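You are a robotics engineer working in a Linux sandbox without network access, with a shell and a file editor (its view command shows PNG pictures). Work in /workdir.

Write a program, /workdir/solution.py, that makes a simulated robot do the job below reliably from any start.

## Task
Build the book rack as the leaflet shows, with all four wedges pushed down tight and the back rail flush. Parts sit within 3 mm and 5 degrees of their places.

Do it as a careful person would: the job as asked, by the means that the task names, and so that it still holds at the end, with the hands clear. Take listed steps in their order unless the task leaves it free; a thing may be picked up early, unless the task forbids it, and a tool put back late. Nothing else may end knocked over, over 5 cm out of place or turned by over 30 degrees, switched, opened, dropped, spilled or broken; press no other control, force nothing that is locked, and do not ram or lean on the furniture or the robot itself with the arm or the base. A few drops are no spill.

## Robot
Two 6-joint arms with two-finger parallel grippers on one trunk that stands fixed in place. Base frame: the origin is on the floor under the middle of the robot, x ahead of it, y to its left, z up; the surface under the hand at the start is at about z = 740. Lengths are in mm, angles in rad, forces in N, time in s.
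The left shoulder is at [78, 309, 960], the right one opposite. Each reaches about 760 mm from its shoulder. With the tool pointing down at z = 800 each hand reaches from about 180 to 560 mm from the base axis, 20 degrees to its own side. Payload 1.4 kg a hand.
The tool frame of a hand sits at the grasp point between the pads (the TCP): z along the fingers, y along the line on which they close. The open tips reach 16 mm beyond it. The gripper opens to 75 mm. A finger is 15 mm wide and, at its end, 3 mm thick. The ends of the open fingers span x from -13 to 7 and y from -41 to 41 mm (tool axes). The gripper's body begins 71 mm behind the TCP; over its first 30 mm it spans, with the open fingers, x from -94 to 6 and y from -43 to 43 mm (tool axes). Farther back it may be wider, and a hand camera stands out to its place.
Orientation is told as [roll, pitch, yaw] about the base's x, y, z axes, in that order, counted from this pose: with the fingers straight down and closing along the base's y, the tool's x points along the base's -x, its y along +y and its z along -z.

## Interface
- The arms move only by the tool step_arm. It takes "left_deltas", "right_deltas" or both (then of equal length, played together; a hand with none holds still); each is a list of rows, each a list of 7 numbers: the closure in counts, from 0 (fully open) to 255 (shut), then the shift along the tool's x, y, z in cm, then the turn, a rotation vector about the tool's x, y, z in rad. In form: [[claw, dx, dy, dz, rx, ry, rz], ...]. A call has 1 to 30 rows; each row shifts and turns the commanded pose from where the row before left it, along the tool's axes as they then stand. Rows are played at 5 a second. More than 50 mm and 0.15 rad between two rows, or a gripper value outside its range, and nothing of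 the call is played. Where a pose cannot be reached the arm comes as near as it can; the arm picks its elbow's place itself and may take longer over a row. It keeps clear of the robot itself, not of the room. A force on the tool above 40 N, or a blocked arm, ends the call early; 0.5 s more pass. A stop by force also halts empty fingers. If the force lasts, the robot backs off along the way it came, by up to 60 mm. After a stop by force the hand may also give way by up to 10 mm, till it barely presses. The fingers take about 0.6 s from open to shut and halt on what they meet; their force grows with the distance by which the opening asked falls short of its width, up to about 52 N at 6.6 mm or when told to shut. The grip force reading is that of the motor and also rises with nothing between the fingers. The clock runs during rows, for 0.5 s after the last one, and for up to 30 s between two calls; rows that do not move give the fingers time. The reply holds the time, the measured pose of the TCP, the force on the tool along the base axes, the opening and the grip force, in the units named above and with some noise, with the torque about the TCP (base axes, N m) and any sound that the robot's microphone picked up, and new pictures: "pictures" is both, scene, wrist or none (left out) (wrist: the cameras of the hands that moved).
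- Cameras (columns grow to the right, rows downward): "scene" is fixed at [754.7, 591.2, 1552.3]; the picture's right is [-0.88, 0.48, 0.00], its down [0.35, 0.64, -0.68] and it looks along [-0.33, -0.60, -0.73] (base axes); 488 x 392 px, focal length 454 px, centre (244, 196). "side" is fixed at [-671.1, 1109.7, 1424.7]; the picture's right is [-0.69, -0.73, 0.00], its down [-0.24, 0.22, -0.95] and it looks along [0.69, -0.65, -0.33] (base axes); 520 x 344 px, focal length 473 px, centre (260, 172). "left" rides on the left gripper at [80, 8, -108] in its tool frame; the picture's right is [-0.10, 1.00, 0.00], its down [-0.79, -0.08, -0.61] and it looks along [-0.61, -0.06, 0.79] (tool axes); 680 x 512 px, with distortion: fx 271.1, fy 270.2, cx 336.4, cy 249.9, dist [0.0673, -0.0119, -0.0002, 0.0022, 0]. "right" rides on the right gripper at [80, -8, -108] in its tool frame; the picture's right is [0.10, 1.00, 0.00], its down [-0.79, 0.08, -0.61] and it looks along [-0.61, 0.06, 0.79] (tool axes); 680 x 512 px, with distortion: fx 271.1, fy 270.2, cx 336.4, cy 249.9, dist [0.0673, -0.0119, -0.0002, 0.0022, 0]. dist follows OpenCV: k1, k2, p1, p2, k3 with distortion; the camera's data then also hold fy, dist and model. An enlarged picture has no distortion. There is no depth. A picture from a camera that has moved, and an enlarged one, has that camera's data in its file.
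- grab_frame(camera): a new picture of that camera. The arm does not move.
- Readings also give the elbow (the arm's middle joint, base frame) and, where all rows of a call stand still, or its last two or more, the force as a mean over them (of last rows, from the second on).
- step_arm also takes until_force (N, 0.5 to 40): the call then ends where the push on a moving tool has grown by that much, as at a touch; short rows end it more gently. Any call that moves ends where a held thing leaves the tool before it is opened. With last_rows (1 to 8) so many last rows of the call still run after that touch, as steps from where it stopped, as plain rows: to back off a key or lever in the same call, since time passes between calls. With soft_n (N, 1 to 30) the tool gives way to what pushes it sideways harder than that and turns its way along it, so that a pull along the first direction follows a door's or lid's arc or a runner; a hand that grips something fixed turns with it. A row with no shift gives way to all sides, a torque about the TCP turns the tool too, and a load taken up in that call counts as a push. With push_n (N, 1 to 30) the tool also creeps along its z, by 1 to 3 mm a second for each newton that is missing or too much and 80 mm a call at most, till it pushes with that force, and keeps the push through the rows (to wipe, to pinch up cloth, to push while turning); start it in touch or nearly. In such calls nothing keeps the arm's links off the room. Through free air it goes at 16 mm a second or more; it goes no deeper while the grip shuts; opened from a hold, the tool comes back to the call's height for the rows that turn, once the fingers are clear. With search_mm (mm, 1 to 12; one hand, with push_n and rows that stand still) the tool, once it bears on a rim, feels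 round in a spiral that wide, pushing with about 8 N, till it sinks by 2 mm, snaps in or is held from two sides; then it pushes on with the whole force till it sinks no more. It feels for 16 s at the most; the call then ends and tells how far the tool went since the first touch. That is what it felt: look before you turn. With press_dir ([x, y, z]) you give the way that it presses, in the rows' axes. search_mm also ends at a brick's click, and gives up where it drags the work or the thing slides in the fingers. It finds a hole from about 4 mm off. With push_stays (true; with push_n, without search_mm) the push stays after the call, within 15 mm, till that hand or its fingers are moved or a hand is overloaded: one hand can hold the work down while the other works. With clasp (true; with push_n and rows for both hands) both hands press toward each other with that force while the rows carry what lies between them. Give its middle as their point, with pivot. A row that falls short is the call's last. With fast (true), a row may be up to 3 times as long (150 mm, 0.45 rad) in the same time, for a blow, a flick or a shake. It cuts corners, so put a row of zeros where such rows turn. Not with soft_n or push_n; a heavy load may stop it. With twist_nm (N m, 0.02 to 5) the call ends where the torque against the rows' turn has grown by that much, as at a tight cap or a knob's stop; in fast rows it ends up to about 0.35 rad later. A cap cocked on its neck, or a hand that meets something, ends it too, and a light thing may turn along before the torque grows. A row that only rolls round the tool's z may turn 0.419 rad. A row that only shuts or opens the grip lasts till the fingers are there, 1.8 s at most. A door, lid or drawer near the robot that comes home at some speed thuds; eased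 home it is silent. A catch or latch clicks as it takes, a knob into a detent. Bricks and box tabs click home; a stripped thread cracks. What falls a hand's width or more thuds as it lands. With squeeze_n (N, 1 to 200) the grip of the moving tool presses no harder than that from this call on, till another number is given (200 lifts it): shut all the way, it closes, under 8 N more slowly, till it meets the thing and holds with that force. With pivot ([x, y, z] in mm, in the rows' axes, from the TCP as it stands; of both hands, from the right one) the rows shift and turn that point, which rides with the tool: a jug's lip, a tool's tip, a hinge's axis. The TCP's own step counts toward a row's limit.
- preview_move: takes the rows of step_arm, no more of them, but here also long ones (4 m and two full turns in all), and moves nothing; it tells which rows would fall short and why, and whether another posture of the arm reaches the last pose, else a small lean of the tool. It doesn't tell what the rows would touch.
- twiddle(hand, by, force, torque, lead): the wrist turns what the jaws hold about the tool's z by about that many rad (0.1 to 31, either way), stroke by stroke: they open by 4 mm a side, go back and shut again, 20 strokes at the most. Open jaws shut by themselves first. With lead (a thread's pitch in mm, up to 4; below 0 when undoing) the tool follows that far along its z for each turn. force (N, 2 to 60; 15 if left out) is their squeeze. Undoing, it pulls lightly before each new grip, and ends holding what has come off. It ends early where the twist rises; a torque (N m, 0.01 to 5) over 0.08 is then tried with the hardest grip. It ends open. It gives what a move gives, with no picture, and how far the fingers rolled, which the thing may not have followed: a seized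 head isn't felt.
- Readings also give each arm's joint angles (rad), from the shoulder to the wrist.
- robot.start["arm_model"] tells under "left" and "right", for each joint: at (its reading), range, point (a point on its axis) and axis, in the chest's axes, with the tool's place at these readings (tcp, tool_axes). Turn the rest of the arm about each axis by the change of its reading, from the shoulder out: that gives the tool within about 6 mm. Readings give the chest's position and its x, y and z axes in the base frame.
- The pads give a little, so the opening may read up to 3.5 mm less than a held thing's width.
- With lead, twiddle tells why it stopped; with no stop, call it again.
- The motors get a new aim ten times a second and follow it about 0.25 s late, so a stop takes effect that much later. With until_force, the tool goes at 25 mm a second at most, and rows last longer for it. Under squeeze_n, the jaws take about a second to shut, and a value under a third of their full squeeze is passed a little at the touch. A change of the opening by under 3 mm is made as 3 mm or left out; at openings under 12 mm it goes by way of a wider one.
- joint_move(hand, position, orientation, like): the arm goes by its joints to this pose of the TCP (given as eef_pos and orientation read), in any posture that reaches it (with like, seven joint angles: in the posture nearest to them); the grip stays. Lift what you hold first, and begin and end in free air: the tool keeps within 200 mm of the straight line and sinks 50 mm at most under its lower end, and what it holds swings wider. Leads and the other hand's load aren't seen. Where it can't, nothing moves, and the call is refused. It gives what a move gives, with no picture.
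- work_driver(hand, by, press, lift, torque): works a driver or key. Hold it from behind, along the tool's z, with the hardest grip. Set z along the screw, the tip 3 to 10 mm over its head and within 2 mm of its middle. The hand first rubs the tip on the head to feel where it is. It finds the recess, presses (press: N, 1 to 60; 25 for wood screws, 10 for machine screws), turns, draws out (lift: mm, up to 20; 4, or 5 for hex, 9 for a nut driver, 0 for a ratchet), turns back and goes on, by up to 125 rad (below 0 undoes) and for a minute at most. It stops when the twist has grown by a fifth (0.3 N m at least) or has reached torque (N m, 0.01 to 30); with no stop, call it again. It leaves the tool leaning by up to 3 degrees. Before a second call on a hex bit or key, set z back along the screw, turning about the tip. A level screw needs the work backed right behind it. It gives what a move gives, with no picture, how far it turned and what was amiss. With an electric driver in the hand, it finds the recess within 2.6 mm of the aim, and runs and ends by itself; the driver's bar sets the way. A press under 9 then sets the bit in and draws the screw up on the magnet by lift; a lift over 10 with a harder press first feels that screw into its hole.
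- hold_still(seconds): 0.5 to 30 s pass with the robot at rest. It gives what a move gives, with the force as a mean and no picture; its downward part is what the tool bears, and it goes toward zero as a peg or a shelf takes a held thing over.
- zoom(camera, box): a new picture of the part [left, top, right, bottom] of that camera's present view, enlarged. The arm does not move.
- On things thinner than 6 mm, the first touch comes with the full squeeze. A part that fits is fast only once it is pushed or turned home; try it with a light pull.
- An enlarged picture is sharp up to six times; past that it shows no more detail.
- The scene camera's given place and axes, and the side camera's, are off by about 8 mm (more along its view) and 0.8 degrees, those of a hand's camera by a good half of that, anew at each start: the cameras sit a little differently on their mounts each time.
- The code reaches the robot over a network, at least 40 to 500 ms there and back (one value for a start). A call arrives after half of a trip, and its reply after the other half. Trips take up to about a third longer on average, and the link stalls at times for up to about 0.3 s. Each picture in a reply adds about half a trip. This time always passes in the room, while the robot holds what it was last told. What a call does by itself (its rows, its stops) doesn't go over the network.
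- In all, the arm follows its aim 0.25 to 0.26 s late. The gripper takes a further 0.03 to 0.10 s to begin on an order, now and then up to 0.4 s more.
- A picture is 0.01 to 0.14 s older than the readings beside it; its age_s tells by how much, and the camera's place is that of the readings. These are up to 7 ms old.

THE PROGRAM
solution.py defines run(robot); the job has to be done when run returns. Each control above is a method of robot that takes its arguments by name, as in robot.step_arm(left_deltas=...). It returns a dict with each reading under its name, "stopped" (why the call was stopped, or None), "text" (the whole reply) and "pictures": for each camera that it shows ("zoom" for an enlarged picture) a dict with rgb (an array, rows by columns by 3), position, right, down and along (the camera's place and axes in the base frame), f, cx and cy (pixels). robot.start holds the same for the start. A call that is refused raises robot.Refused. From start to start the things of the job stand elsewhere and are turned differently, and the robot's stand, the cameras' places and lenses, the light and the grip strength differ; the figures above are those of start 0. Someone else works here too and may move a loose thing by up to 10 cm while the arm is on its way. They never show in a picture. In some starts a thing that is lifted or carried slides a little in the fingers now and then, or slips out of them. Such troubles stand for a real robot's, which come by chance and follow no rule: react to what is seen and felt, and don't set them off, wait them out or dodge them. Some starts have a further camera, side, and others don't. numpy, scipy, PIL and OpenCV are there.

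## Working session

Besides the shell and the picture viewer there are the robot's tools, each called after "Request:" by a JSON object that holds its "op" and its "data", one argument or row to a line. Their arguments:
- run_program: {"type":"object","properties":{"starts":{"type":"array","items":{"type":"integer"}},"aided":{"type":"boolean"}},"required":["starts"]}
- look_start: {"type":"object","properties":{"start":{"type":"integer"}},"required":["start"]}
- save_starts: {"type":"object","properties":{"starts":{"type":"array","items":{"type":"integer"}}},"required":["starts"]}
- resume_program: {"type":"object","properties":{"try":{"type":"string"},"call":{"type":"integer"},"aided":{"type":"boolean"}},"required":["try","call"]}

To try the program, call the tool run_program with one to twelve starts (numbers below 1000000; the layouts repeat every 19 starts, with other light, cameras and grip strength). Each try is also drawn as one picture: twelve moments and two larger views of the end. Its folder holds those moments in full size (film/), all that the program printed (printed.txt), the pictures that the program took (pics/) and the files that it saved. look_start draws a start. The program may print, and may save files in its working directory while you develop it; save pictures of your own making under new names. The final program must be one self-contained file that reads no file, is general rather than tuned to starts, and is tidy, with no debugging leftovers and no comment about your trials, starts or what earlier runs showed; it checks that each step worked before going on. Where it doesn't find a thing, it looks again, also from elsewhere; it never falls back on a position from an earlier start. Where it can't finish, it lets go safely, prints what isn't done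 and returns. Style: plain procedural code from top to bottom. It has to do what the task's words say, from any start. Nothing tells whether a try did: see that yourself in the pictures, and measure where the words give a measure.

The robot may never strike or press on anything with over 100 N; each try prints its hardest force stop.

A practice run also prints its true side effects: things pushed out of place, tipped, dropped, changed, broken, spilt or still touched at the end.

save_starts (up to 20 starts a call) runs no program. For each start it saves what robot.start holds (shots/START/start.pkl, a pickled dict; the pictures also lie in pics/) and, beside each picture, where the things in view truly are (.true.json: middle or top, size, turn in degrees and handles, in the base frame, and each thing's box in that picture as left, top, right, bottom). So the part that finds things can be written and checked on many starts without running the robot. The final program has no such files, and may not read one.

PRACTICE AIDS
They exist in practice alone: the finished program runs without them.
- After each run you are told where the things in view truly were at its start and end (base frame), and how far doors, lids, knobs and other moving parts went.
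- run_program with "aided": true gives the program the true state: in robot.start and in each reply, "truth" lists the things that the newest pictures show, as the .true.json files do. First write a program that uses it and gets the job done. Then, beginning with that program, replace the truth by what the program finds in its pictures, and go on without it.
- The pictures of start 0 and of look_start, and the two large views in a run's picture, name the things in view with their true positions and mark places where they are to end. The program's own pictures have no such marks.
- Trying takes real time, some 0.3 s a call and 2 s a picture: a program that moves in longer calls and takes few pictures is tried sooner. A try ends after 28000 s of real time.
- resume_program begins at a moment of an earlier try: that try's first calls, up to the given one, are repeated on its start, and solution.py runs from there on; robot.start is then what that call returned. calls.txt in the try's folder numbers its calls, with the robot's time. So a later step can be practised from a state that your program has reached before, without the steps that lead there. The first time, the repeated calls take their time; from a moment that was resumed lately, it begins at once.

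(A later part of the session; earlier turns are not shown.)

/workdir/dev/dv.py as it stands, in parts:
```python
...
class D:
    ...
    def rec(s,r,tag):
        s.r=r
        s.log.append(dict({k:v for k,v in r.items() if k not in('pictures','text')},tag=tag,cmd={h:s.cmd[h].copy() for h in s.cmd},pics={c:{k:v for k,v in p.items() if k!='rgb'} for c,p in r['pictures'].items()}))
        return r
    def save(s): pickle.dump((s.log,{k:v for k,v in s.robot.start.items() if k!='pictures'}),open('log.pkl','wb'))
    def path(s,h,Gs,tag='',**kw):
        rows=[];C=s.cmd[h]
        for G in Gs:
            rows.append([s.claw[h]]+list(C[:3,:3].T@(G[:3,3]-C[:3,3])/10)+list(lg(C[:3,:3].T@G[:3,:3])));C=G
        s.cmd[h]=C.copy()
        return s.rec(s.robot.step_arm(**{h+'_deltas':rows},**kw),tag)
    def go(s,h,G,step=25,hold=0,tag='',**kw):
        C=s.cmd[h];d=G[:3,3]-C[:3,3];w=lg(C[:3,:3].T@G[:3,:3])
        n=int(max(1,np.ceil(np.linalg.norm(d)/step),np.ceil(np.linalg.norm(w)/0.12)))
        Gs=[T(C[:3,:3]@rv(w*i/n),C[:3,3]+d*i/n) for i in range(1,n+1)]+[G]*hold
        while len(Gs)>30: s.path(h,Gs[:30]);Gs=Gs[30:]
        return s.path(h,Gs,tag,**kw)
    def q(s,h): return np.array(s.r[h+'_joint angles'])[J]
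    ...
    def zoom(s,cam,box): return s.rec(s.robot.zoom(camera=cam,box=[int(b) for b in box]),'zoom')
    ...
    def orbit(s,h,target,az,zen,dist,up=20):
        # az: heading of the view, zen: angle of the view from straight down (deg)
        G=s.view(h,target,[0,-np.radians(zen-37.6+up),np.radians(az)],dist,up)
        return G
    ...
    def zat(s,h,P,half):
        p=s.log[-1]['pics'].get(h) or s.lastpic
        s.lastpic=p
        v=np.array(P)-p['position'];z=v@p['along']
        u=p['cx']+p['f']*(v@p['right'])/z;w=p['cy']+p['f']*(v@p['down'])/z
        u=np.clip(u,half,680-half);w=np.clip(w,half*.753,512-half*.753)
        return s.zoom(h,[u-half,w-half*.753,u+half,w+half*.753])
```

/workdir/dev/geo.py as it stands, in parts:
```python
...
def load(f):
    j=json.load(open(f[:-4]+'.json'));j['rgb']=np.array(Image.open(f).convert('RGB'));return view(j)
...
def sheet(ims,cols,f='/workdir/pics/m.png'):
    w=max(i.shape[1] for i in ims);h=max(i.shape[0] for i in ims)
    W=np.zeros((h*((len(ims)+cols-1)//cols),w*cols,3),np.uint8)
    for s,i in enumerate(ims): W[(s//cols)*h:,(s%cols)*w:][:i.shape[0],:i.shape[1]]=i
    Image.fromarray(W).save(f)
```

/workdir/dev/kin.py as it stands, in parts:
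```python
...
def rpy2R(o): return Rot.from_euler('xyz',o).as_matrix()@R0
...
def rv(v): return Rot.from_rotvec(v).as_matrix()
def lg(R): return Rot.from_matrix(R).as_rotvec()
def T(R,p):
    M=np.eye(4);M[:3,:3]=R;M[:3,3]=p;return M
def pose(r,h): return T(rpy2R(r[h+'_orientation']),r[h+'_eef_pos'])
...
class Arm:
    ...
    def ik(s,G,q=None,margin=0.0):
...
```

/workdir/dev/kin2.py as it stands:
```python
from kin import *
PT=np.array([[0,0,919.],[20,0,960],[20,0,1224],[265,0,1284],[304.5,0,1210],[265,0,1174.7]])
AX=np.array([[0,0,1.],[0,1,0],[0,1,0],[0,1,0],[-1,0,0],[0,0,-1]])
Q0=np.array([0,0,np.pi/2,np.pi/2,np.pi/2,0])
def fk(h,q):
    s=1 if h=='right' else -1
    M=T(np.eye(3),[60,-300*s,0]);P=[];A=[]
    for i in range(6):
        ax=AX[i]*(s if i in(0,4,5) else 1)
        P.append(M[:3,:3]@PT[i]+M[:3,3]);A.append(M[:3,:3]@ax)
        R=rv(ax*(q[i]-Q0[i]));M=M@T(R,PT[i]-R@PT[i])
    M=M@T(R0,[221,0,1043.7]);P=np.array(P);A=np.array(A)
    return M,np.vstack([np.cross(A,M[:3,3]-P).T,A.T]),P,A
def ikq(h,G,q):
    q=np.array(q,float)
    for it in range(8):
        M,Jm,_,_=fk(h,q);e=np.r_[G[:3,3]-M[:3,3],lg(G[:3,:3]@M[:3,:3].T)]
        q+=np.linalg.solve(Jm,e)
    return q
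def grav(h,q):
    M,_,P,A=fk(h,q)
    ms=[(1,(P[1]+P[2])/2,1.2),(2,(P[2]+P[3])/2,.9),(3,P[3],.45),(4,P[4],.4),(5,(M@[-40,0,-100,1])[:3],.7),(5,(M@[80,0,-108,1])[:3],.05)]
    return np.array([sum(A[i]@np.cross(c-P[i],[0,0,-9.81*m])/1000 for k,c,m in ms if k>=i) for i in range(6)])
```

```bash
cd /workdir/dev; cat > cal6.py <<'EOF'
import pickle
from kin2 import *
np.set_printoptions(precision=2,suppress=True,linewidth=170)
for s in(8,11):
  D=pickle.load(open(f'cal{s}.pkl','rb'))[:-1]
  for h in('left','right'):
    d=[x for x in D if x[0]==h]
    Q=np.array([np.array(x[3][h+'_joint angles'])[J] for x in d])
    QC=np.array([ikq(h,x[3]['cmd'][h],q) for q,x in zip(Q,d)])
    TA=np.array([fk(h,q)[1].T@np.r_[np.array(x[3][h+'_mean force'])/1000,x[3][h+'_ft_torque']] for q,x in zip(Q,d)])
    E=Q-QC
    print(s,h,[tuple(np.round(np.r_[np.polyfit(E[:,j],TA[:,j],1),np.std(TA[:,j]-np.polyval(np.polyfit(E[:,j],TA[:,j],1),E[:,j]))],2).tolist()) for j in range(6)])
EOF
python3 cal6.py
cd /workdir; cat > solution.py <<'EOF'
import sys
sys.path.insert(0,'/workdir/dev')
from dv import *
from kin2 import *
def run(robot):
    d=D(robot);h='right'
    G=T(rpy2R([0,-0.4,0.3]),[480,-150,920])
    d.go(h,G,hold=4)
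    def rd(): return ikq(h,pose(d.r,h),d.q(h))
    def cm(cs,tag): d.path(h,[fk(h,c)[0] for c in cs],tag)
    c=ikq(h,G,d.q(h));db=np.radians([.45,1.4,1.2,1.2,1.1,.8])
    c=rd();cm([c,c],'c')
    # slow ramp of all joints
    for sg,n in((1,22),(-1,36)):
        for i in range(n):
            c=c+sg*db/10;cm([c],'ramp');print('ramp',np.degrees(c-rd()),np.degrees(rd()))
    rng=np.random.default_rng(0)
    for mode in range(6):
        E=[]
        for k in range(6):
            c=c+rng.normal(size=6)*.01
            if mode==0: a=[(-1)**i*x for i,x in enumerate(np.linspace(3,.5,14))]
            if mode==1: a=[(-1)**(i//2)*x for i,x in enumerate(np.linspace(2,.7,28))]
            if mode==2: a=[(-1)**i*x for i,x in enumerate(np.linspace(2.2,.8,28))]
            if mode==3: a=[(-1)**(i//3)*x for i,x in enumerate(np.linspace(1.6,.8,27))]
            if mode==4: a=[-1.5,-2,-2,-1,0,.4,.7,.9,1,1,1]
            if mode==5: a=[-2,-3,-3,-3,1,1,1,1]
            cm([c+db*x for x in a]+[c],'dither');E.append(np.degrees(rd()-c))
        print('mode',mode,'mean',np.mean(E,0),'sd',np.std(E,0))
    d.save()
EOF
```

```text
8 left [(64.75, -0.19, 0.48), (-40.44, 0.39, 0.42), (134.43, 0.5, 0.87), (-49.57, 0.75, 1.63), (-0.58, 0.01, 0.16), (15.34, 0.0, 0.2)]
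8 right [(56.95, 0.18, 0.54), (-34.35, 0.34, 0.49), (119.75, 0.09, 0.89), (-69.44, 0.07, 1.38), (0.19, 0.03, 0.13), (18.48, -0.13, 0.21)]
11 left [(11.32, 0.08, 0.48), (-33.34, 0.12, 0.42), (127.09, -0.56, 0.87), (-51.97, 0.2, 1.48), (3.3, -0.02, 0.12), (5.75, 0.06, 0.21)]
11 right [(54.16, 0.08, 0.49), (-40.11, 0.38, 0.31), (131.59, 0.34, 0.83), (-72.64, 0.51, 1.33), (1.76, 0.03, 0.15), (12.35, -0.03, 0.29)]
```

Request:
{"op": "run_program", "data": {
  "starts": [8]
}}

```text
start 8: the program crashed; ended at 60 s after 61 calls; force stops 0; side effects: none; picture: runs/007_start8/film.png
truly, at the start (base frame, mm): maple shelf middle [538.0, -49.0, 759.0], turned -88.0 degrees; walnut end board middle [565.0, 255.0, 806.0], turned -90.0 degrees; walnut end board middle [565.0, -315.0, 806.0], turned -90.0 degrees; cherry wedge middle [390.0, 260.0, 782.0], turned -90.0 degrees; cherry wedge middle [390.0, 210.0, 782.0], turned -90.0 degrees; cherry wedge middle [390.0, 160.0, 782.0], turned -90.0 degrees; cherry wedge middle [390.0, 110.0, 782.0], turned -90.0 degrees; cherry divider middle [565.0, -385.0, 793.0], turned -90.0 degrees; notched back rail middle [353.0, -102.0, 754.0], turned -114.0 degrees; cherry cap middle [420.0, 490.0, 749.0], turned -90.0 degrees; cherry cap middle [475.0, 490.0, 749.0], turned -90.0 degrees; notched strip middle [420.0, 600.0, 748.0], turned -90.0 degrees; notched strip middle [475.0, 600.0, 748.0], turned -90.0 degrees; cherry cap middle [530.0, 490.0, 749.0], turned -90.0 degrees; grooved post middle [420.0, 730.0, 826.0], turned -180.0 degrees; notched strip middle [530.0, 600.0, 748.0], turned -90.0 degrees
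truly, at the end (base frame, mm): maple shelf middle [538.0, -49.0, 759.0], turned -88.0 degrees; walnut end board middle [565.0, 255.0, 806.0], turned -90.0 degrees; walnut end board middle [565.0, -315.0, 806.0], turned -90.0 degrees; cherry wedge middle [390.0, 260.0, 782.0], turned -90.0 degrees; cherry wedge middle [390.0, 210.0, 782.0], turned -90.0 degrees; cherry wedge middle [390.0, 160.0, 782.0], turned -90.0 degrees; cherry wedge middle [390.0, 110.0, 782.0], turned -90.0 degrees; cherry divider middle [565.0, -385.0, 793.0], turned -90.0 degrees; notched back rail middle [353.0, -102.0, 754.0], turned -114.0 degrees; cherry cap middle [420.0, 490.0, 749.0], turned -90.0 degrees; cherry cap middle [475.0, 490.0, 749.0], turned -90.0 degrees; notched strip middle [420.0, 600.0, 748.0], turned -90.0 degrees; notched strip middle [475.0, 600.0, 748.0], turned -90.0 degrees; cherry cap middle [530.0, 490.0, 749.0], turned -90.0 degrees; book rack leaflet middle [819.0, -121.0, 873.0], turned -97.0 degrees; grooved post middle [420.0, 730.0, 826.0], turned -180.0 degrees
.93 -0.64 -0.76 -0.42] [20.3  28.16 86.41 47.51 91.63  3.78]
ramp [-0.04 -1.13 -0.77 -0.76 -0.91 -0.55] [20.24 28.15 86.13 47.51 91.66  3.83]
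ramp [-0.05 -1.23 -0.91 -0.83 -0.89 -0.59] [20.21 28.11 86.15 47.46 91.54  3.79]
ramp [-0.13 -1.39 -0.88 -1.03 -0.97 -0.54] [20.24 28.13 86.   47.54 91.5   3.66]
ramp [-0.15 -1.49 -0.97 -0.98 -1.06 -0.54] [20.22 28.09 85.97 47.37 91.49  3.58]
ramp [-0.22 -1.6  -1.09 -1.02 -1.17 -0.58] [20.24 28.06 85.96 47.29 91.49  3.54]
ramp [-0.21 -1.69 -1.07 -1.03 -1.07 -0.5 ] [20.19 28.01 85.82 47.18 91.28  3.38]
ramp [-0.22 -1.87 -0.93 -1.18 -0.95 -0.54] [20.15 28.05 85.57 47.22 91.05  3.34]
ramp [-0.29 -1.57 -1.14 -0.73 -1.01 -0.62] [20.17 27.61 85.66 46.65 90.99  3.34]
ramp [-0.32 -1.83 -0.83 -0.99 -1.12 -0.69] [20.16 27.73 85.22 46.78 91.    3.32]
ramp [-0.31 -1.84 -0.59 -0.97 -1.09 -0.43] [20.1  27.6  84.86 46.64 90.86  2.99]
ramp [-0.35 -2.01 -0.59 -1.17 -1.2  -0.5 ] [20.1  27.63 84.75 46.72 90.85  2.98]
ramp [-0.44 -1.89 -0.83 -0.91 -1.22 -0.73] [20.14 27.37 84.86 46.34 90.77  3.12]
ramp [-0.42 -2.   -0.6  -1.01 -1.16 -0.74] [20.08 27.34 84.52 46.32 90.59  3.06]
ramp [-0.44 -2.16 -0.61 -1.21 -1.26 -0.8 ] [20.06 27.36 84.41 46.4  90.59  3.04]
ramp [-0.34 -2.11 -0.67 -1.22 -0.96 -0.52] [19.91 27.17 84.35 46.29 90.18  2.68]
ramp [-0.35 -1.95 -0.77 -1.02 -0.97 -0.56] [19.87 26.87 84.33 45.97 90.08  2.63]
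ramp [-0.44 -2.1  -0.48 -1.15 -1.22 -0.77] [19.92 26.88 83.92 45.98 90.21  2.77]
ramp [-0.49 -2.   -0.65 -1.17 -1.19 -0.49] [19.93 26.64 83.97 45.88 90.07  2.41]
Traceback (most recent call last):
  File "solution.py", line 28, in run
    cm([c+db*x for x in a]+[c],'dither');E.append(np.degrees(rd()-c))
    ~~^^^^^^^^^^^^^^^^^^^^^^^^^^^^^^^^^^
  File "solution.py", line 10, in cm
    def cm(cs,tag): d.path(h,[fk(h,c)[0] for c in cs],tag)
                    ~~~~~~^^^^^^^^^^^^^^^^^^^^^^^^^^^^^^^^
  File "/workdir/dev/dv.py", line 20, in path
    return s.rec(s.robot.step_arm(**{h+'_deltas':rows},**kw),tag)
                 ~~~~~~~~~~~~~~~~^^^^^^^^^^^^^^^^^^^^^^^^^^^
Refused: row 1 steps farther than a row can; nothing moved
```

```bash
cd /workdir; d=$(ls -d runs/* | tail -1); grep ramp $d/printed.txt | head -36 | tail -30
```

```text
ramp [0.19 1.   0.63 0.86 0.89 0.55] [20.19 26.57 85.21 46.37 90.31  3.05]
ramp [0.14 1.08 0.75 0.92 0.85 0.53] [20.29 26.64 85.2  46.43 90.45  3.15]
ramp [0.12 1.2  0.7  1.01 0.91 0.44] [20.35 26.66 85.38 46.46 90.5   3.32]
ramp [0.11 1.29 0.46 1.13 0.91 0.46] [20.41 26.71 85.74 46.46 90.61  3.38]
ramp [0.13 1.45 0.47 1.33 1.01 0.52] [20.43 26.69 85.84 46.38 90.62  3.4 ]
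ramp [0.19 1.5  0.67 1.17 0.91 0.45] [20.41 26.78 85.77 46.66 90.83  3.55]
ramp [0.31 1.49 0.71 1.11 1.07 0.58] [20.34 26.93 85.85 46.84 90.78  3.49]
ramp [0.24 0.92 0.57 0.76 1.04 0.63] [20.46 27.64 86.11 47.31 90.93  3.53]
ramp [0.27 1.12 0.59 0.86 1.13 0.65] [20.47 27.58 86.2  47.33 90.94  3.59]
ramp [0.35 1.22 0.55 0.78 1.19 0.48] [20.44 27.62 86.36 47.53 91.    3.84]
ramp [0.38 1.37 0.62 0.95 1.29 0.54] [20.45 27.61 86.42 47.49 91.    3.86]
ramp [0.42 1.21 0.69 1.01 1.39 0.66] [20.46 27.91 86.47 47.54 91.02  3.82]
ramp [0.44 1.03 0.73 0.77 1.29 0.65] [20.48 28.23 86.55 47.9  91.22  3.91]
ramp [0.51 1.24 0.68 0.91 1.13 0.75] [20.46 28.16 86.72 47.88 91.5   3.89]
ramp [0.48 1.35 0.69 1.16 1.1  0.76] [20.53 28.19 86.83 47.75 91.63  3.96]
ramp [0.51 1.44 0.69 1.09 1.01 0.82] [20.54 28.24 86.95 47.94 91.84  3.98]
ramp [0.44 1.32 0.48 0.98 0.8  0.6 ] [20.57 28.22 87.04 47.93 91.93  4.12]
ramp [0.39 1.09 0.46 0.73 0.7  0.52] [20.57 28.31 86.93 48.06 91.93  4.12]
ramp [0.39 0.96 0.33 0.63 0.72 0.48] [20.53 28.3  86.95 48.05 91.8   4.08]
ramp [0.33 0.92 0.07 0.66 0.59 0.39] [20.54 28.2  87.09 47.89 91.81  4.09]
ramp [ 0.29  0.76 -0.02  0.53  0.48  0.31] [20.54 28.22 87.06 47.9  91.81  4.08]
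ramp [0.26 0.52 0.02 0.23 0.39 0.25] [20.52 28.32 86.9  48.08 91.8   4.07]
ramp [ 0.19  0.48 -0.22  0.24  0.26  0.14] [20.55 28.22 87.01 47.95 91.81  4.1 ]
ramp [ 0.17  0.31 -0.27  0.09  0.16  0.08] [20.53 28.25 86.95 47.98 91.81  4.08]
ramp [ 0.15  0.16 -0.38 -0.04  0.06  0.03] [20.5  28.26 86.94 47.99 91.8   4.05]
ramp [ 0.12  0.02 -0.45 -0.2  -0.05 -0.03] [20.48 28.26 86.89 48.03 91.79  4.03]
ramp [ 0.11 -0.04 -0.65 -0.2  -0.12 -0.14] [20.45 28.18 86.97 47.91 91.75  4.05]
ramp [ 0.09 -0.19 -0.76 -0.32 -0.22 -0.19] [20.42 28.19 86.96 47.91 91.74  4.02]
ramp [ 0.05 -0.35 -0.87 -0.43 -0.33 -0.26] [20.42 28.21 86.94 47.9  91.74  4.02]
ramp [-0.03 -0.42 -1.06 -0.43 -0.42 -0.26] [20.45 28.14 87.02 47.78 91.73  3.94]
```

```bash
cd /workdir; cat > solution.py <<'EOF'
import sys
sys.path.insert(0,'/workdir/dev')
from dv import *
from kin2 import *
def run(robot):
    d=D(robot);h='right'
    G=T(rpy2R([0,-0.4,0.3]),[480,-150,920])
    d.go(h,G,hold=4)
    def rd(): return ikq(h,pose(d.r,h),d.q(h))
    def cm(cs,tag): d.path(h,[fk(h,c)[0] for c in cs],tag,fast=True)
    db=np.radians([.45,1.4,1.2,1.2,1.1,.8])
    c0=rd();c=c0;cm([c,c],'c')
    rng=np.random.default_rng(0)
    sg=np.array([1,1,-1,-1,1,1])
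    for mode in range(9):
        E=[];X=[]
        for k in range(8):
            c=c0+rng.normal(size=6)*.007
            if mode==0: a=[(-1)**i*x for i,x in enumerate(np.linspace(3,1,14))]
            if mode==1: a=[(-1)**(i//2)*x for i,x in enumerate(np.linspace(1.8,.7,28))]
            if mode==2: a=[(-1)**i*x for i,x in enumerate(np.linspace(2.6,1,28))]
            if mode==3: a=[(-1)**(i//3)*x for i,x in enumerate(np.linspace(1.6,.8,27))]
            if mode==4: a=[-1.5,-2,-2,-1,0,.4,.7,.9,1,1,1]
            if mode==5: a=[-2,-3,-3,-3,1,1,1,1]
            if mode==6: a=[1.5,2,2,2,-1,-1,-1,-1]
            if mode==7: a=[(-1)**(i//2)*x for i,x in enumerate(np.linspace(1.6,.8,12))]
            if mode==8: a=[(-1)**i*x for i,x in enumerate(np.linspace(2,.8,14))]
            cm([c+db*x*sg for x in a]+[c],'dither');E.append(np.degrees(rd()-c));X.append(pose(d.r,h)[:3,3]-fk(h,c)[0][:3,3])
        print('mode',mode,d.r['t'],'mean',np.mean(E,0),'sd',np.std(E,0),'xyz',np.mean(X,0),np.std(X,0))
    d.save()
EOF
```

```text
(no output)
```

Request:
{"op": "run_program", "data": {
  "starts": [8,11]
}}

```text
start 8: the program ran to its end; ended at 313 s after 74 calls; force stops 0; side effects: none; picture: runs/008_start8/film.png
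truly, at the start (base frame, mm): maple shelf middle [538.0, -49.0, 759.0], turned -88.0 degrees; walnut end board middle [565.0, 255.0, 806.0], turned -90.0 degrees; walnut end board middle [565.0, -315.0, 806.0], turned -90.0 degrees; cherry wedge middle [390.0, 260.0, 782.0], turned -90.0 degrees; cherry wedge middle [390.0, 210.0, 782.0], turned -90.0 degrees; cherry wedge middle [390.0, 160.0, 782.0], turned -90.0 degrees; cherry wedge middle [390.0, 110.0, 782.0], turned -90.0 degrees; cherry divider middle [565.0, -385.0, 793.0], turned -90.0 degrees; notched back rail middle [353.0, -102.0, 754.0], turned -114.0 degrees; cherry cap middle [420.0, 490.0, 749.0], turned -90.0 degrees; cherry cap middle [475.0, 490.0, 749.0], turned -90.0 degrees; notched strip middle [420.0, 600.0, 748.0], turned -90.0 degrees; notched strip middle [475.0, 600.0, 748.0], turned -90.0 degrees; cherry cap middle [530.0, 490.0, 749.0], turned -90.0 degrees; grooved post middle [420.0, 730.0, 826.0], turned -180.0 degrees; notched strip middle [530.0, 600.0, 748.0], turned -90.0 degrees
truly, at the end (base frame, mm): maple shelf middle [538.0, -49.0, 759.0], turned -88.0 degrees; walnut end board middle [565.0, 255.0, 806.0], turned -90.0 degrees; walnut end board middle [565.0, -315.0, 806.0], turned -90.0 degrees; cherry wedge middle [390.0, 260.0, 782.0], turned -90.0 degrees; cherry wedge middle [390.0, 210.0, 782.0], turned -90.0 degrees; cherry wedge middle [390.0, 160.0, 782.0], turned -90.0 degrees; cherry wedge middle [390.0, 110.0, 782.0], turned -90.0 degrees; cherry divider middle [565.0, -385.0, 793.0], turned -90.0 degrees; notched back rail middle [353.0, -102.0, 754.0], turned -114.0 degrees; cherry cap middle [420.0, 490.0, 749.0], turned -90.0 degrees; cherry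 cap middle [475.0, 490.0, 749.0], turned -90.0 degrees; notched strip middle [420.0, 600.0, 748.0], turned -90.0 degrees; notched strip middle [475.0, 600.0, 748.0], turned -90.0 degrees; cherry cap middle [530.0, 490.0, 749.0], turned -90.0 degrees; book rack leaflet middle [819.0, -121.0, 873.0], turned -97.0 degrees; grooved post middle [420.0, 730.0, 826.0], turned -180.0 degrees
mode 0 34.3 mean [-0.06  0.4   0.3  -0.07  0.07  0.09] sd [0.1  0.17 0.13 0.09 0.1  0.08] xyz [-1.16 -1.02 -4.4 ] [0.54 0.65 1.11]
mode 1 86.8 mean [-0.3  -0.01  0.54 -0.22  0.1  -0.33] sd [0.13 0.18 0.3  0.22 0.06 0.21] xyz [-0.64 -3.27 -2.57] [0.52 1.25 0.76]
mode 2 139.3 mean [-0.38 -0.04  1.03 -0.5   0.26 -0.52] sd [0.07 0.17 0.05 0.09 0.09 0.05] xyz [-1.33 -4.75 -4.62] [0.38 0.55 1.22]
mode 3 190.0 mean [-0.66  0.23 -0.1  -0.04  0.04 -0.7 ] sd [0.14 0.39 0.5  0.2  0.08 0.15] xyz [ 2.38 -5.17 -1.15] [1.73 0.72 1.06]
mode 4 215.3 mean [-0.96  0.6  -1.27  0.38 -0.4  -0.74] sd [0.04 0.08 0.14 0.13 0.07 0.1 ] xyz [ 6.08 -5.06  1.92] [0.24 0.2  0.32]
mode 5 235.6 mean [-0.84  0.74 -1.32  0.32 -0.35 -0.75] sd [0.09 0.18 0.34 0.21 0.14 0.14] xyz [ 6.25 -4.15  1.19] [0.71 0.76 0.61]
mode 6 256.0 mean [-0.76  1.17 -0.81  0.52  0.03 -0.9 ] sd [0.08 0.12 0.26 0.19 0.16 0.06] xyz [ 3.05 -5.88 -4.75] [0.95 0.37 0.57]
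mode 7 282.9 mean [-0.73  0.9  -0.96  0.37 -0.   -0.67] sd [0.09 0.2  0.26 0.17 0.07 0.11] xyz [ 4.37 -4.89 -1.91] [0.71 0.73 1.23]
mode 8 312.9 mean [-0.62  1.05 -1.09  0.16 -0.07 -0.56] sd [0.15 0.36 0.12 0.12 0.18 0.12] xyz [ 5.28 -3.4  -2.12] [0.72 1.11 2.26]

start 11: the program ran to its end; ended at 302 s after 74 calls; force stops 0; side effects: none; picture: runs/008_start11/film.png
truly, at the start (base frame, mm): maple shelf middle [508.0, 88.0, 759.0], turned -101.0 degrees; walnut end board middle [515.0, 355.0, 806.0], turned -90.0 degrees; walnut end board middle [515.0, -215.0, 806.0], turned -90.0 degrees; cherry wedge middle [340.0, 360.0, 782.0], turned -90.0 degrees; cherry wedge middle [340.0, 310.0, 782.0], turned -90.0 degrees; cherry wedge middle [340.0, 260.0, 782.0], turned -90.0 degrees; cherry wedge middle [340.0, 210.0, 782.0], turned -90.0 degrees; cherry divider middle [515.0, -285.0, 793.0], turned -90.0 degrees; notched back rail middle [364.0, 11.0, 754.0], turned 86.0 degrees; cherry cap middle [370.0, 590.0, 749.0], turned -90.0 degrees; cherry cap middle [425.0, 590.0, 749.0], turned -90.0 degrees; cherry cap middle [480.0, 590.0, 749.0], turned -90.0 degrees; cherry cap middle [535.0, 590.0, 749.0], turned -90.0 degrees
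truly, at the end (base frame, mm): maple shelf middle [508.0, 88.0, 759.0], turned -101.0 degrees; walnut end board middle [515.0, 355.0, 806.0], turned -90.0 degrees; walnut end board middle [515.0, -215.0, 806.0], turned -90.0 degrees; cherry wedge middle [340.0, 360.0, 782.0], turned -90.0 degrees; cherry wedge middle [340.0, 310.0, 782.0], turned -90.0 degrees; cherry wedge middle [340.0, 260.0, 782.0], turned -90.0 degrees; cherry wedge middle [340.0, 210.0, 782.0], turned -90.0 degrees; cherry divider middle [515.0, -285.0, 793.0], turned -90.0 degrees; notched back rail middle [364.0, 11.0, 754.0], turned 86.0 degrees; book rack leaflet middle [766.0, -4.0, 873.0], turned -91.0 degrees; cherry cap middle [370.0, 590.0, 749.0], turned -90.0 degrees; cherry cap middle [425.0, 590.0, 749.0], turned -90.0 degrees; cherry cap middle [480.0, 590.0, 749.0], turned -90.0 degrees; cherry cap middle [535.0, 590.0, 749.0], turned -90.0 degrees
mode 0 33.1 mean [-0.03  0.44  0.38 -0.18  0.15  0.06] sd [0.09 0.14 0.24 0.26 0.14 0.09] xyz [-1.12 -1.04 -5.  ] [0.93 0.55 1.16]
mode 1 84.3 mean [-0.14  0.04  0.4   0.14  0.22 -0.07] sd [0.06 0.25 0.14 0.15 0.11 0.08] xyz [-1.83 -2.54 -2.42] [0.66 0.83 1.8 ]
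mode 2 135.4 mean [-0.21 -0.28  0.78 -0.02  0.41 -0.13] sd [0.09 0.22 0.21 0.14 0.12 0.1 ] xyz [-2.35 -3.87 -1.97] [0.92 0.56 1.76]
mode 3 185.0 mean [-0.71  0.07 -0.35  0.39  0.12 -0.6 ] sd [0.24 0.33 0.67 0.29 0.24 0.24] xyz [ 1.99 -5.87  1.01] [2.33 0.78 1.14]
mode 4 209.0 mean [-1.14  0.27 -1.37  0.9  -0.42 -1.03] sd [0.05 0.08 0.17 0.13 0.14 0.08] xyz [ 5.08 -7.01  4.42] [0.68 0.2  0.54]
mode 5 228.1 mean [-1.01  0.39 -1.44  0.88 -0.37 -0.89] sd [0.08 0.16 0.17 0.11 0.06 0.09] xyz [ 5.13 -5.93  3.9 ] [0.68 0.68 0.81]
mode 6 247.2 mean [-1.07  0.99 -0.62  0.55  0.11 -0.88] sd [0.15 0.18 0.3  0.21 0.08 0.19] xyz [ 2.9  -8.64 -4.43] [1.2  0.95 0.78]
mode 7 272.9 mean [-0.95  0.52 -0.88  0.82  0.01 -0.77] sd [0.06 0.19 0.24 0.09 0.1  0.1 ] xyz [ 2.97 -7.28  0.12] [0.87 0.77 1.46]
mode 8 301.6 mean [-0.88  0.49 -0.94  0.71 -0.07 -0.62] sd [0.06 0.31 0.21 0.25 0.17 0.15] xyz [ 3.36 -6.22  0.74] [1.27 0.55 3.03]
```

```bash
cd /workdir; head -c 900 runs/008_start8/calls.txt; cat > solution.py <<'EOF'
import sys
sys.path.insert(0,'/workdir/dev')
from dv import *
from kin2 import *
def run(robot):
    d=D(robot);h='right'
    G=T(rpy2R([0,-0.4,0.3]),[450,-200,950])
    d.go(h,G,hold=4)
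    def cm(cs,**kw): d.path(h,[fk(h,c)[0] for c in cs],**kw)
    db=np.radians([.45,1.4,1.2,1.2,1.1,.8]);sg=np.array([1,1,-1,-1,1,1])
    c=ikq(h,G,d.q(h))
    def probe(tag):
        cm([c+db*x*sg for x in [-1,-1.5,-2,-2,-1,0,.4,.7,.9,1,1,1,0,0,0]])
        M=pose(d.r,h);print(tag,M[:3,3]-G[:3,3],np.degrees(lg(M[:3,:3]@G[:3,:3].T)),d.r[h+'_mean force'])
    def raw(rows,n,**kw):
        for i in range(n): d.rec(robot.step_arm(right_deltas=rows,**kw),'raw')
    probe('a');probe('a')
    raw([[0,0,0.004,0,0,0,0]]*30,5);raw([[0,0,-.6,0,0,0,0]],1);probe('small shift')
    raw([[0,0,0,0,0,0,0.0004]]*30,5);raw([[0,0,0,0,0,0,-.06]],1);probe('small turn')
    A=G@T(rv([.1,0,0]),[0,0,20])
    for i in range(2): d.path(h,[A,G]*15)
    probe('zigzag')
    A=G@T(rv([.07,.07,.07]),[0,0,0])
    for i in range(2): d.path(h,[A,G]*15)
    probe('zigzag rot')
    A=G@T(rv([.1,0,0]),[0,0,20])
    for i in range(2): d.path(h,[A,G]*15,fast=True)
    probe('zigzag fast')
    for i in range(4): cm([c+db*sg*(-1)**(i//3)*x for i,x in enumerate(np.linspace(1.6,.8,27))]+[c])
    probe('dither')
    for i in range(4): cm([c+db*sg*(-1)**(i//3)*x for i,x in enumerate(np.linspace(1.6,.8,27))]+[c],fast=True)
    probe('dither fast')
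    for i in range(20): d.path(h,[G])
    probe('calls')
EOF
```

```text
1 3.1 s step_arm
2 4.2 s step_arm
3 8.0 s step_arm
4 11.7 s step_arm
5 15.4 s step_arm
6 19.2 s step_arm
7 23.0 s step_arm
8 26.7 s step_arm
9 30.5 s step_arm
10 34.3 s step_arm
11 40.9 s step_arm
12 47.4 s step_arm
13 54.0 s step_arm
14 60.5 s step_arm
15 67.1 s step_arm
16 73.6 s step_arm
17 80.3 s step_arm
18 86.8 s step_arm
19 93.4 s step_arm
20 99.9 s step_arm
21 106.5 s step_arm
22 113.0 s step_arm
23 119.7 s step_arm
24 126.3 s step_arm
25 132.8 s step_arm
26 139.3 s step_arm
27 145.6 s step_arm
28 152.0 s step_arm
29 158.3 s step_arm
30 164.7 s step_arm
31 171.0 s step_arm
32 177.4 s step_arm
33 183.7 s step_arm
34 190.0 s step_arm
35 193.2 s step_arm
36 196.3 s step_arm
37 199.5 s step_arm
38 202.7 s step_arm
39 205.8 s step_arm
40 208.9 s step_arm
41 212.1 s step_arm
42 215.3 s step_arm
43 217.9 s step_arm
44 220.4 s step_arm
45 223.0 s step_arm
46 225.5 s step_arm
47 228.0 s s
```

Request:
{"op": "run_program", "data": {
  "starts": [8]
}}

```text
start 8: the program ran to its end; ended at 220 s after 57 calls; force stops 0; side effects: none; picture: runs/009_start8/film.png
truly, at the start (base frame, mm): maple shelf middle [538.0, -49.0, 759.0], turned -88.0 degrees; walnut end board middle [565.0, 255.0, 806.0], turned -90.0 degrees; walnut end board middle [565.0, -315.0, 806.0], turned -90.0 degrees; cherry wedge middle [390.0, 260.0, 782.0], turned -90.0 degrees; cherry wedge middle [390.0, 210.0, 782.0], turned -90.0 degrees; cherry wedge middle [390.0, 160.0, 782.0], turned -90.0 degrees; cherry wedge middle [390.0, 110.0, 782.0], turned -90.0 degrees; cherry divider middle [565.0, -385.0, 793.0], turned -90.0 degrees; notched back rail middle [353.0, -102.0, 754.0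], turned -114.0 degrees; cherry cap middle [420.0, 490.0, 749.0], turned -90.0 degrees; cherry cap middle [475.0, 490.0, 749.0], turned -90.0 degrees; notched strip middle [420.0, 600.0, 748.0], turned -90.0 degrees; notched strip middle [475.0, 600.0, 748.0], turned -90.0 degrees; cherry cap middle [530.0, 490.0, 749.0], turned -90.0 degrees; grooved post middle [420.0, 730.0, 826.0], turned -180.0 degrees; notched strip middle [530.0, 600.0, 748.0], turned -90.0 degrees
truly, at the end (base frame, mm): maple shelf middle [538.0, -49.0, 759.0], turned -88.0 degrees; walnut end board middle [565.0, 255.0, 806.0], turned -90.0 degrees; walnut end board middle [565.0, -315.0, 806.0], turned -90.0 degrees; cherry wedge middle [390.0, 260.0, 782.0], turned -90.0 degrees; cherry wedge middle [390.0, 210.0, 782.0], turned -90.0 degrees; cherry wedge middle [390.0, 160.0, 782.0], turned -90.0 degrees; cherry wedge middle [390.0, 110.0, 782.0], turned -90.0 degrees; cherry divider middle [565.0, -385.0, 793.0], turned -90.0 degrees; notched back rail middle [353.0, -102.0, 754.0], turned -114.0 degrees; cherry cap middle [420.0, 490.0, 749.0], turned -90.0 degrees; cherry cap middle [475.0, 490.0, 749.0], turned -90.0 degrees; notched strip middle [420.0, 600.0, 748.0], turned -90.0 degrees; notched strip middle [475.0, 600.0, 748.0], turned -90.0 degrees; cherry cap middle [530.0, 490.0, 749.0], turned -90.0 degrees; grooved post middle [420.0, 730.0, 826.0], turned -180.0 degrees; notched strip middle [530.0, 600.0, 748.0], turned -90.0 degrees
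a [-0.4  0.3 -0.7] [0.22 0.19 0.11] [1.38, -0.27, 0.28]
a [ 0.2 -0.2 -0.3] [ 0.12  0.16 -0.05] [-1.23, -0.49, -0.56]
small shift [ 1.9 -6.  -0.2] [ 0.17  0.17 -0.08] [-0.94, -0.68, -0.77]
small turn [ 2.5 -6.4  0.1] [-0.12  0.02  0.18] [-0.22, -0.39, -0.5]
zigzag [ 2.7 -6.1  0. ] [-0.02  0.05  0.23] [0.68, -0.23, 0.36]
zigzag rot [ 3.8 -5.9  0.2] [-0.1  -0.21  0.22] [0.66, -0.2, 0.42]
zigzag fast [ 2.1 -5.4 -1.1] [-0.03  0.11  0.29] [0.01, -0.44, -0.23]
dither [ 0.4 -5.5 -1.1] [0.08 0.09 0.27] [-0.42, -0.52, -0.03]
dither fast [ 0.7 -5.3 -1.3] [ 0.02 -0.41  0.3 ] [-0.33, -0.33, -0.31]
calls [ 0.3 -5.9 -2.3] [0.13 0.1  0.3 ] [2.55, 0.46, 1.15]
```

```bash
cd /workdir; python3 - <<'EOF'
s=open('dev/dv.py').read()
s=s.replace("""rows.append([s.claw[h]]+list(C[:3,:3].T@(G[:3,3]-C[:3,3])/10)+list(lg(C[:3,:3].T@G[:3,:3])));C=G""","""a=np.round(C[:3,:3].T@(G[:3,3]-C[:3,3])/10,2);w=np.round(lg(C[:3,:3].T@G[:3,:3]),3)
            rows.append([s.claw[h]]+list(a)+list(w));C=C@T(rv(w),a*10)""")
open('dev/dv.py','w').write(s)
EOF
cat > solution.py <<'EOF'
import sys
sys.path.insert(0,'/workdir/dev')
from dv import *
from kin2 import *
def run(robot):
    d=D(robot)
    for h,s in(('left',1),('right',-1)):
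        d.go(h,T(rpy2R([0,-0.9,0]),[400,300*s,1100]),hold=3)
        for c in(0,130,204,255):
            d.claw[h]=c;d.go(h,d.cmd[h],hold=5);print(h,c,d.r[h+'_opening'],d.r[h+'_finger_force'])
            d.zoom(h,[206,150,466,346])
        d.claw[h]=0
    d.go('left',T(rpy2R([0,0,0]),[400,130,1000]),hold=3)
    G=d.orbit('right',[430,130,1070],90,85,330,20);print(d.arm['right'].ik(G))
    d.go('right',G,hold=4,pictures='wrist');d.zat('right',[430,130,1090],150)
    d.go('left',T(rpy2R([0,0,np.pi/2]),[400,130,1000]),hold=3);d.zat('right',[400,130,1090],150)
    d.save()
EOF
```

```text
(no output)
```

Request:
{"op": "run_program", "data": {
  "starts": [8]
}}

```text
start 8: the program ran to its end; ended at 37 s after 23 calls; force stops 0; side effects: none; picture: runs/010_start8/film.png
truly, at the start (base frame, mm): maple shelf middle [538.0, -49.0, 759.0], turned -88.0 degrees; walnut end board middle [565.0, 255.0, 806.0], turned -90.0 degrees; walnut end board middle [565.0, -315.0, 806.0], turned -90.0 degrees; cherry wedge middle [390.0, 260.0, 782.0], turned -90.0 degrees; cherry wedge middle [390.0, 210.0, 782.0], turned -90.0 degrees; cherry wedge middle [390.0, 160.0, 782.0], turned -90.0 degrees; cherry wedge middle [390.0, 110.0, 782.0], turned -90.0 degrees; cherry divider middle [565.0, -385.0, 793.0], turned -90.0 degrees; notched back rail middle [353.0, -102.0, 754.0], turned -114.0 degrees; cherry cap middle [420.0, 490.0, 749.0], turned -90.0 degrees; cherry cap middle [475.0, 490.0, 749.0], turned -90.0 degrees; notched strip middle [420.0, 600.0, 748.0], turned -90.0 degrees; notched strip middle [475.0, 600.0, 748.0], turned -90.0 degrees; cherry cap middle [530.0, 490.0, 749.0], turned -90.0 degrees; grooved post middle [420.0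, 730.0, 826.0], turned -180.0 degrees; notched strip middle [530.0, 600.0, 748.0], turned -90.0 degrees
truly, at the end (base frame, mm): maple shelf middle [538.0, -49.0, 759.0], turned -88.0 degrees; walnut end board middle [565.0, 255.0, 806.0], turned -90.0 degrees; walnut end board middle [565.0, -315.0, 806.0], turned -90.0 degrees; cherry wedge middle [390.0, 260.0, 782.0], turned -90.0 degrees; cherry wedge middle [390.0, 210.0, 782.0], turned -90.0 degrees; cherry wedge middle [390.0, 160.0, 782.0], turned -90.0 degrees; cherry wedge middle [390.0, 110.0, 782.0], turned -90.0 degrees; cherry divider middle [565.0, -385.0, 793.0], turned -90.0 degrees; notched back rail middle [353.0, -102.0, 754.0], turned -114.0 degrees; cherry cap middle [420.0, 490.0, 749.0], turned -90.0 degrees; cherry cap middle [475.0, 490.0, 749.0], turned -90.0 degrees; cherry cap middle [530.0, 490.0, 749.0], turned -90.0 degrees
left 0 75.0 0.2
left 130 37.0 0.0
left 204 15.0 0.0
left 255 0.0 39.0
right 0 75.0 0.0
right 130 37.0 0.0
right 204 15.0 0.0
right 255 0.0 39.3
(array([ 0.26,  0.3 ,  1.16,  1.13,  0.47, -0.97]), np.float64(0.012674950161725183))
```

```bash
cd /workdir; d=$(ls -d runs/* | tail -1); ls $d/pics/*zoom.png | xargs -n1 basename | tr '\n' ' '; python3 - <<EOF
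import glob,sys,numpy as np
sys.path.insert(0,'dev')
from geo import *
fs=sorted(glob.glob('$d/pics/*zoom.png'))
sheet([(255*(np.array(Image.open(fs[i]).convert('RGB'))/255)**.5).astype(np.uint8) for i in (0,2,3,7,8,9)],3)
EOF
```

```text
004_zoom.png 006_zoom.png 008_zoom.png 011_zoom.png 015_zoom.png 017_zoom.png 020_zoom.png 022_zoom.png 026_zoom.png 029_zoom.png 
```

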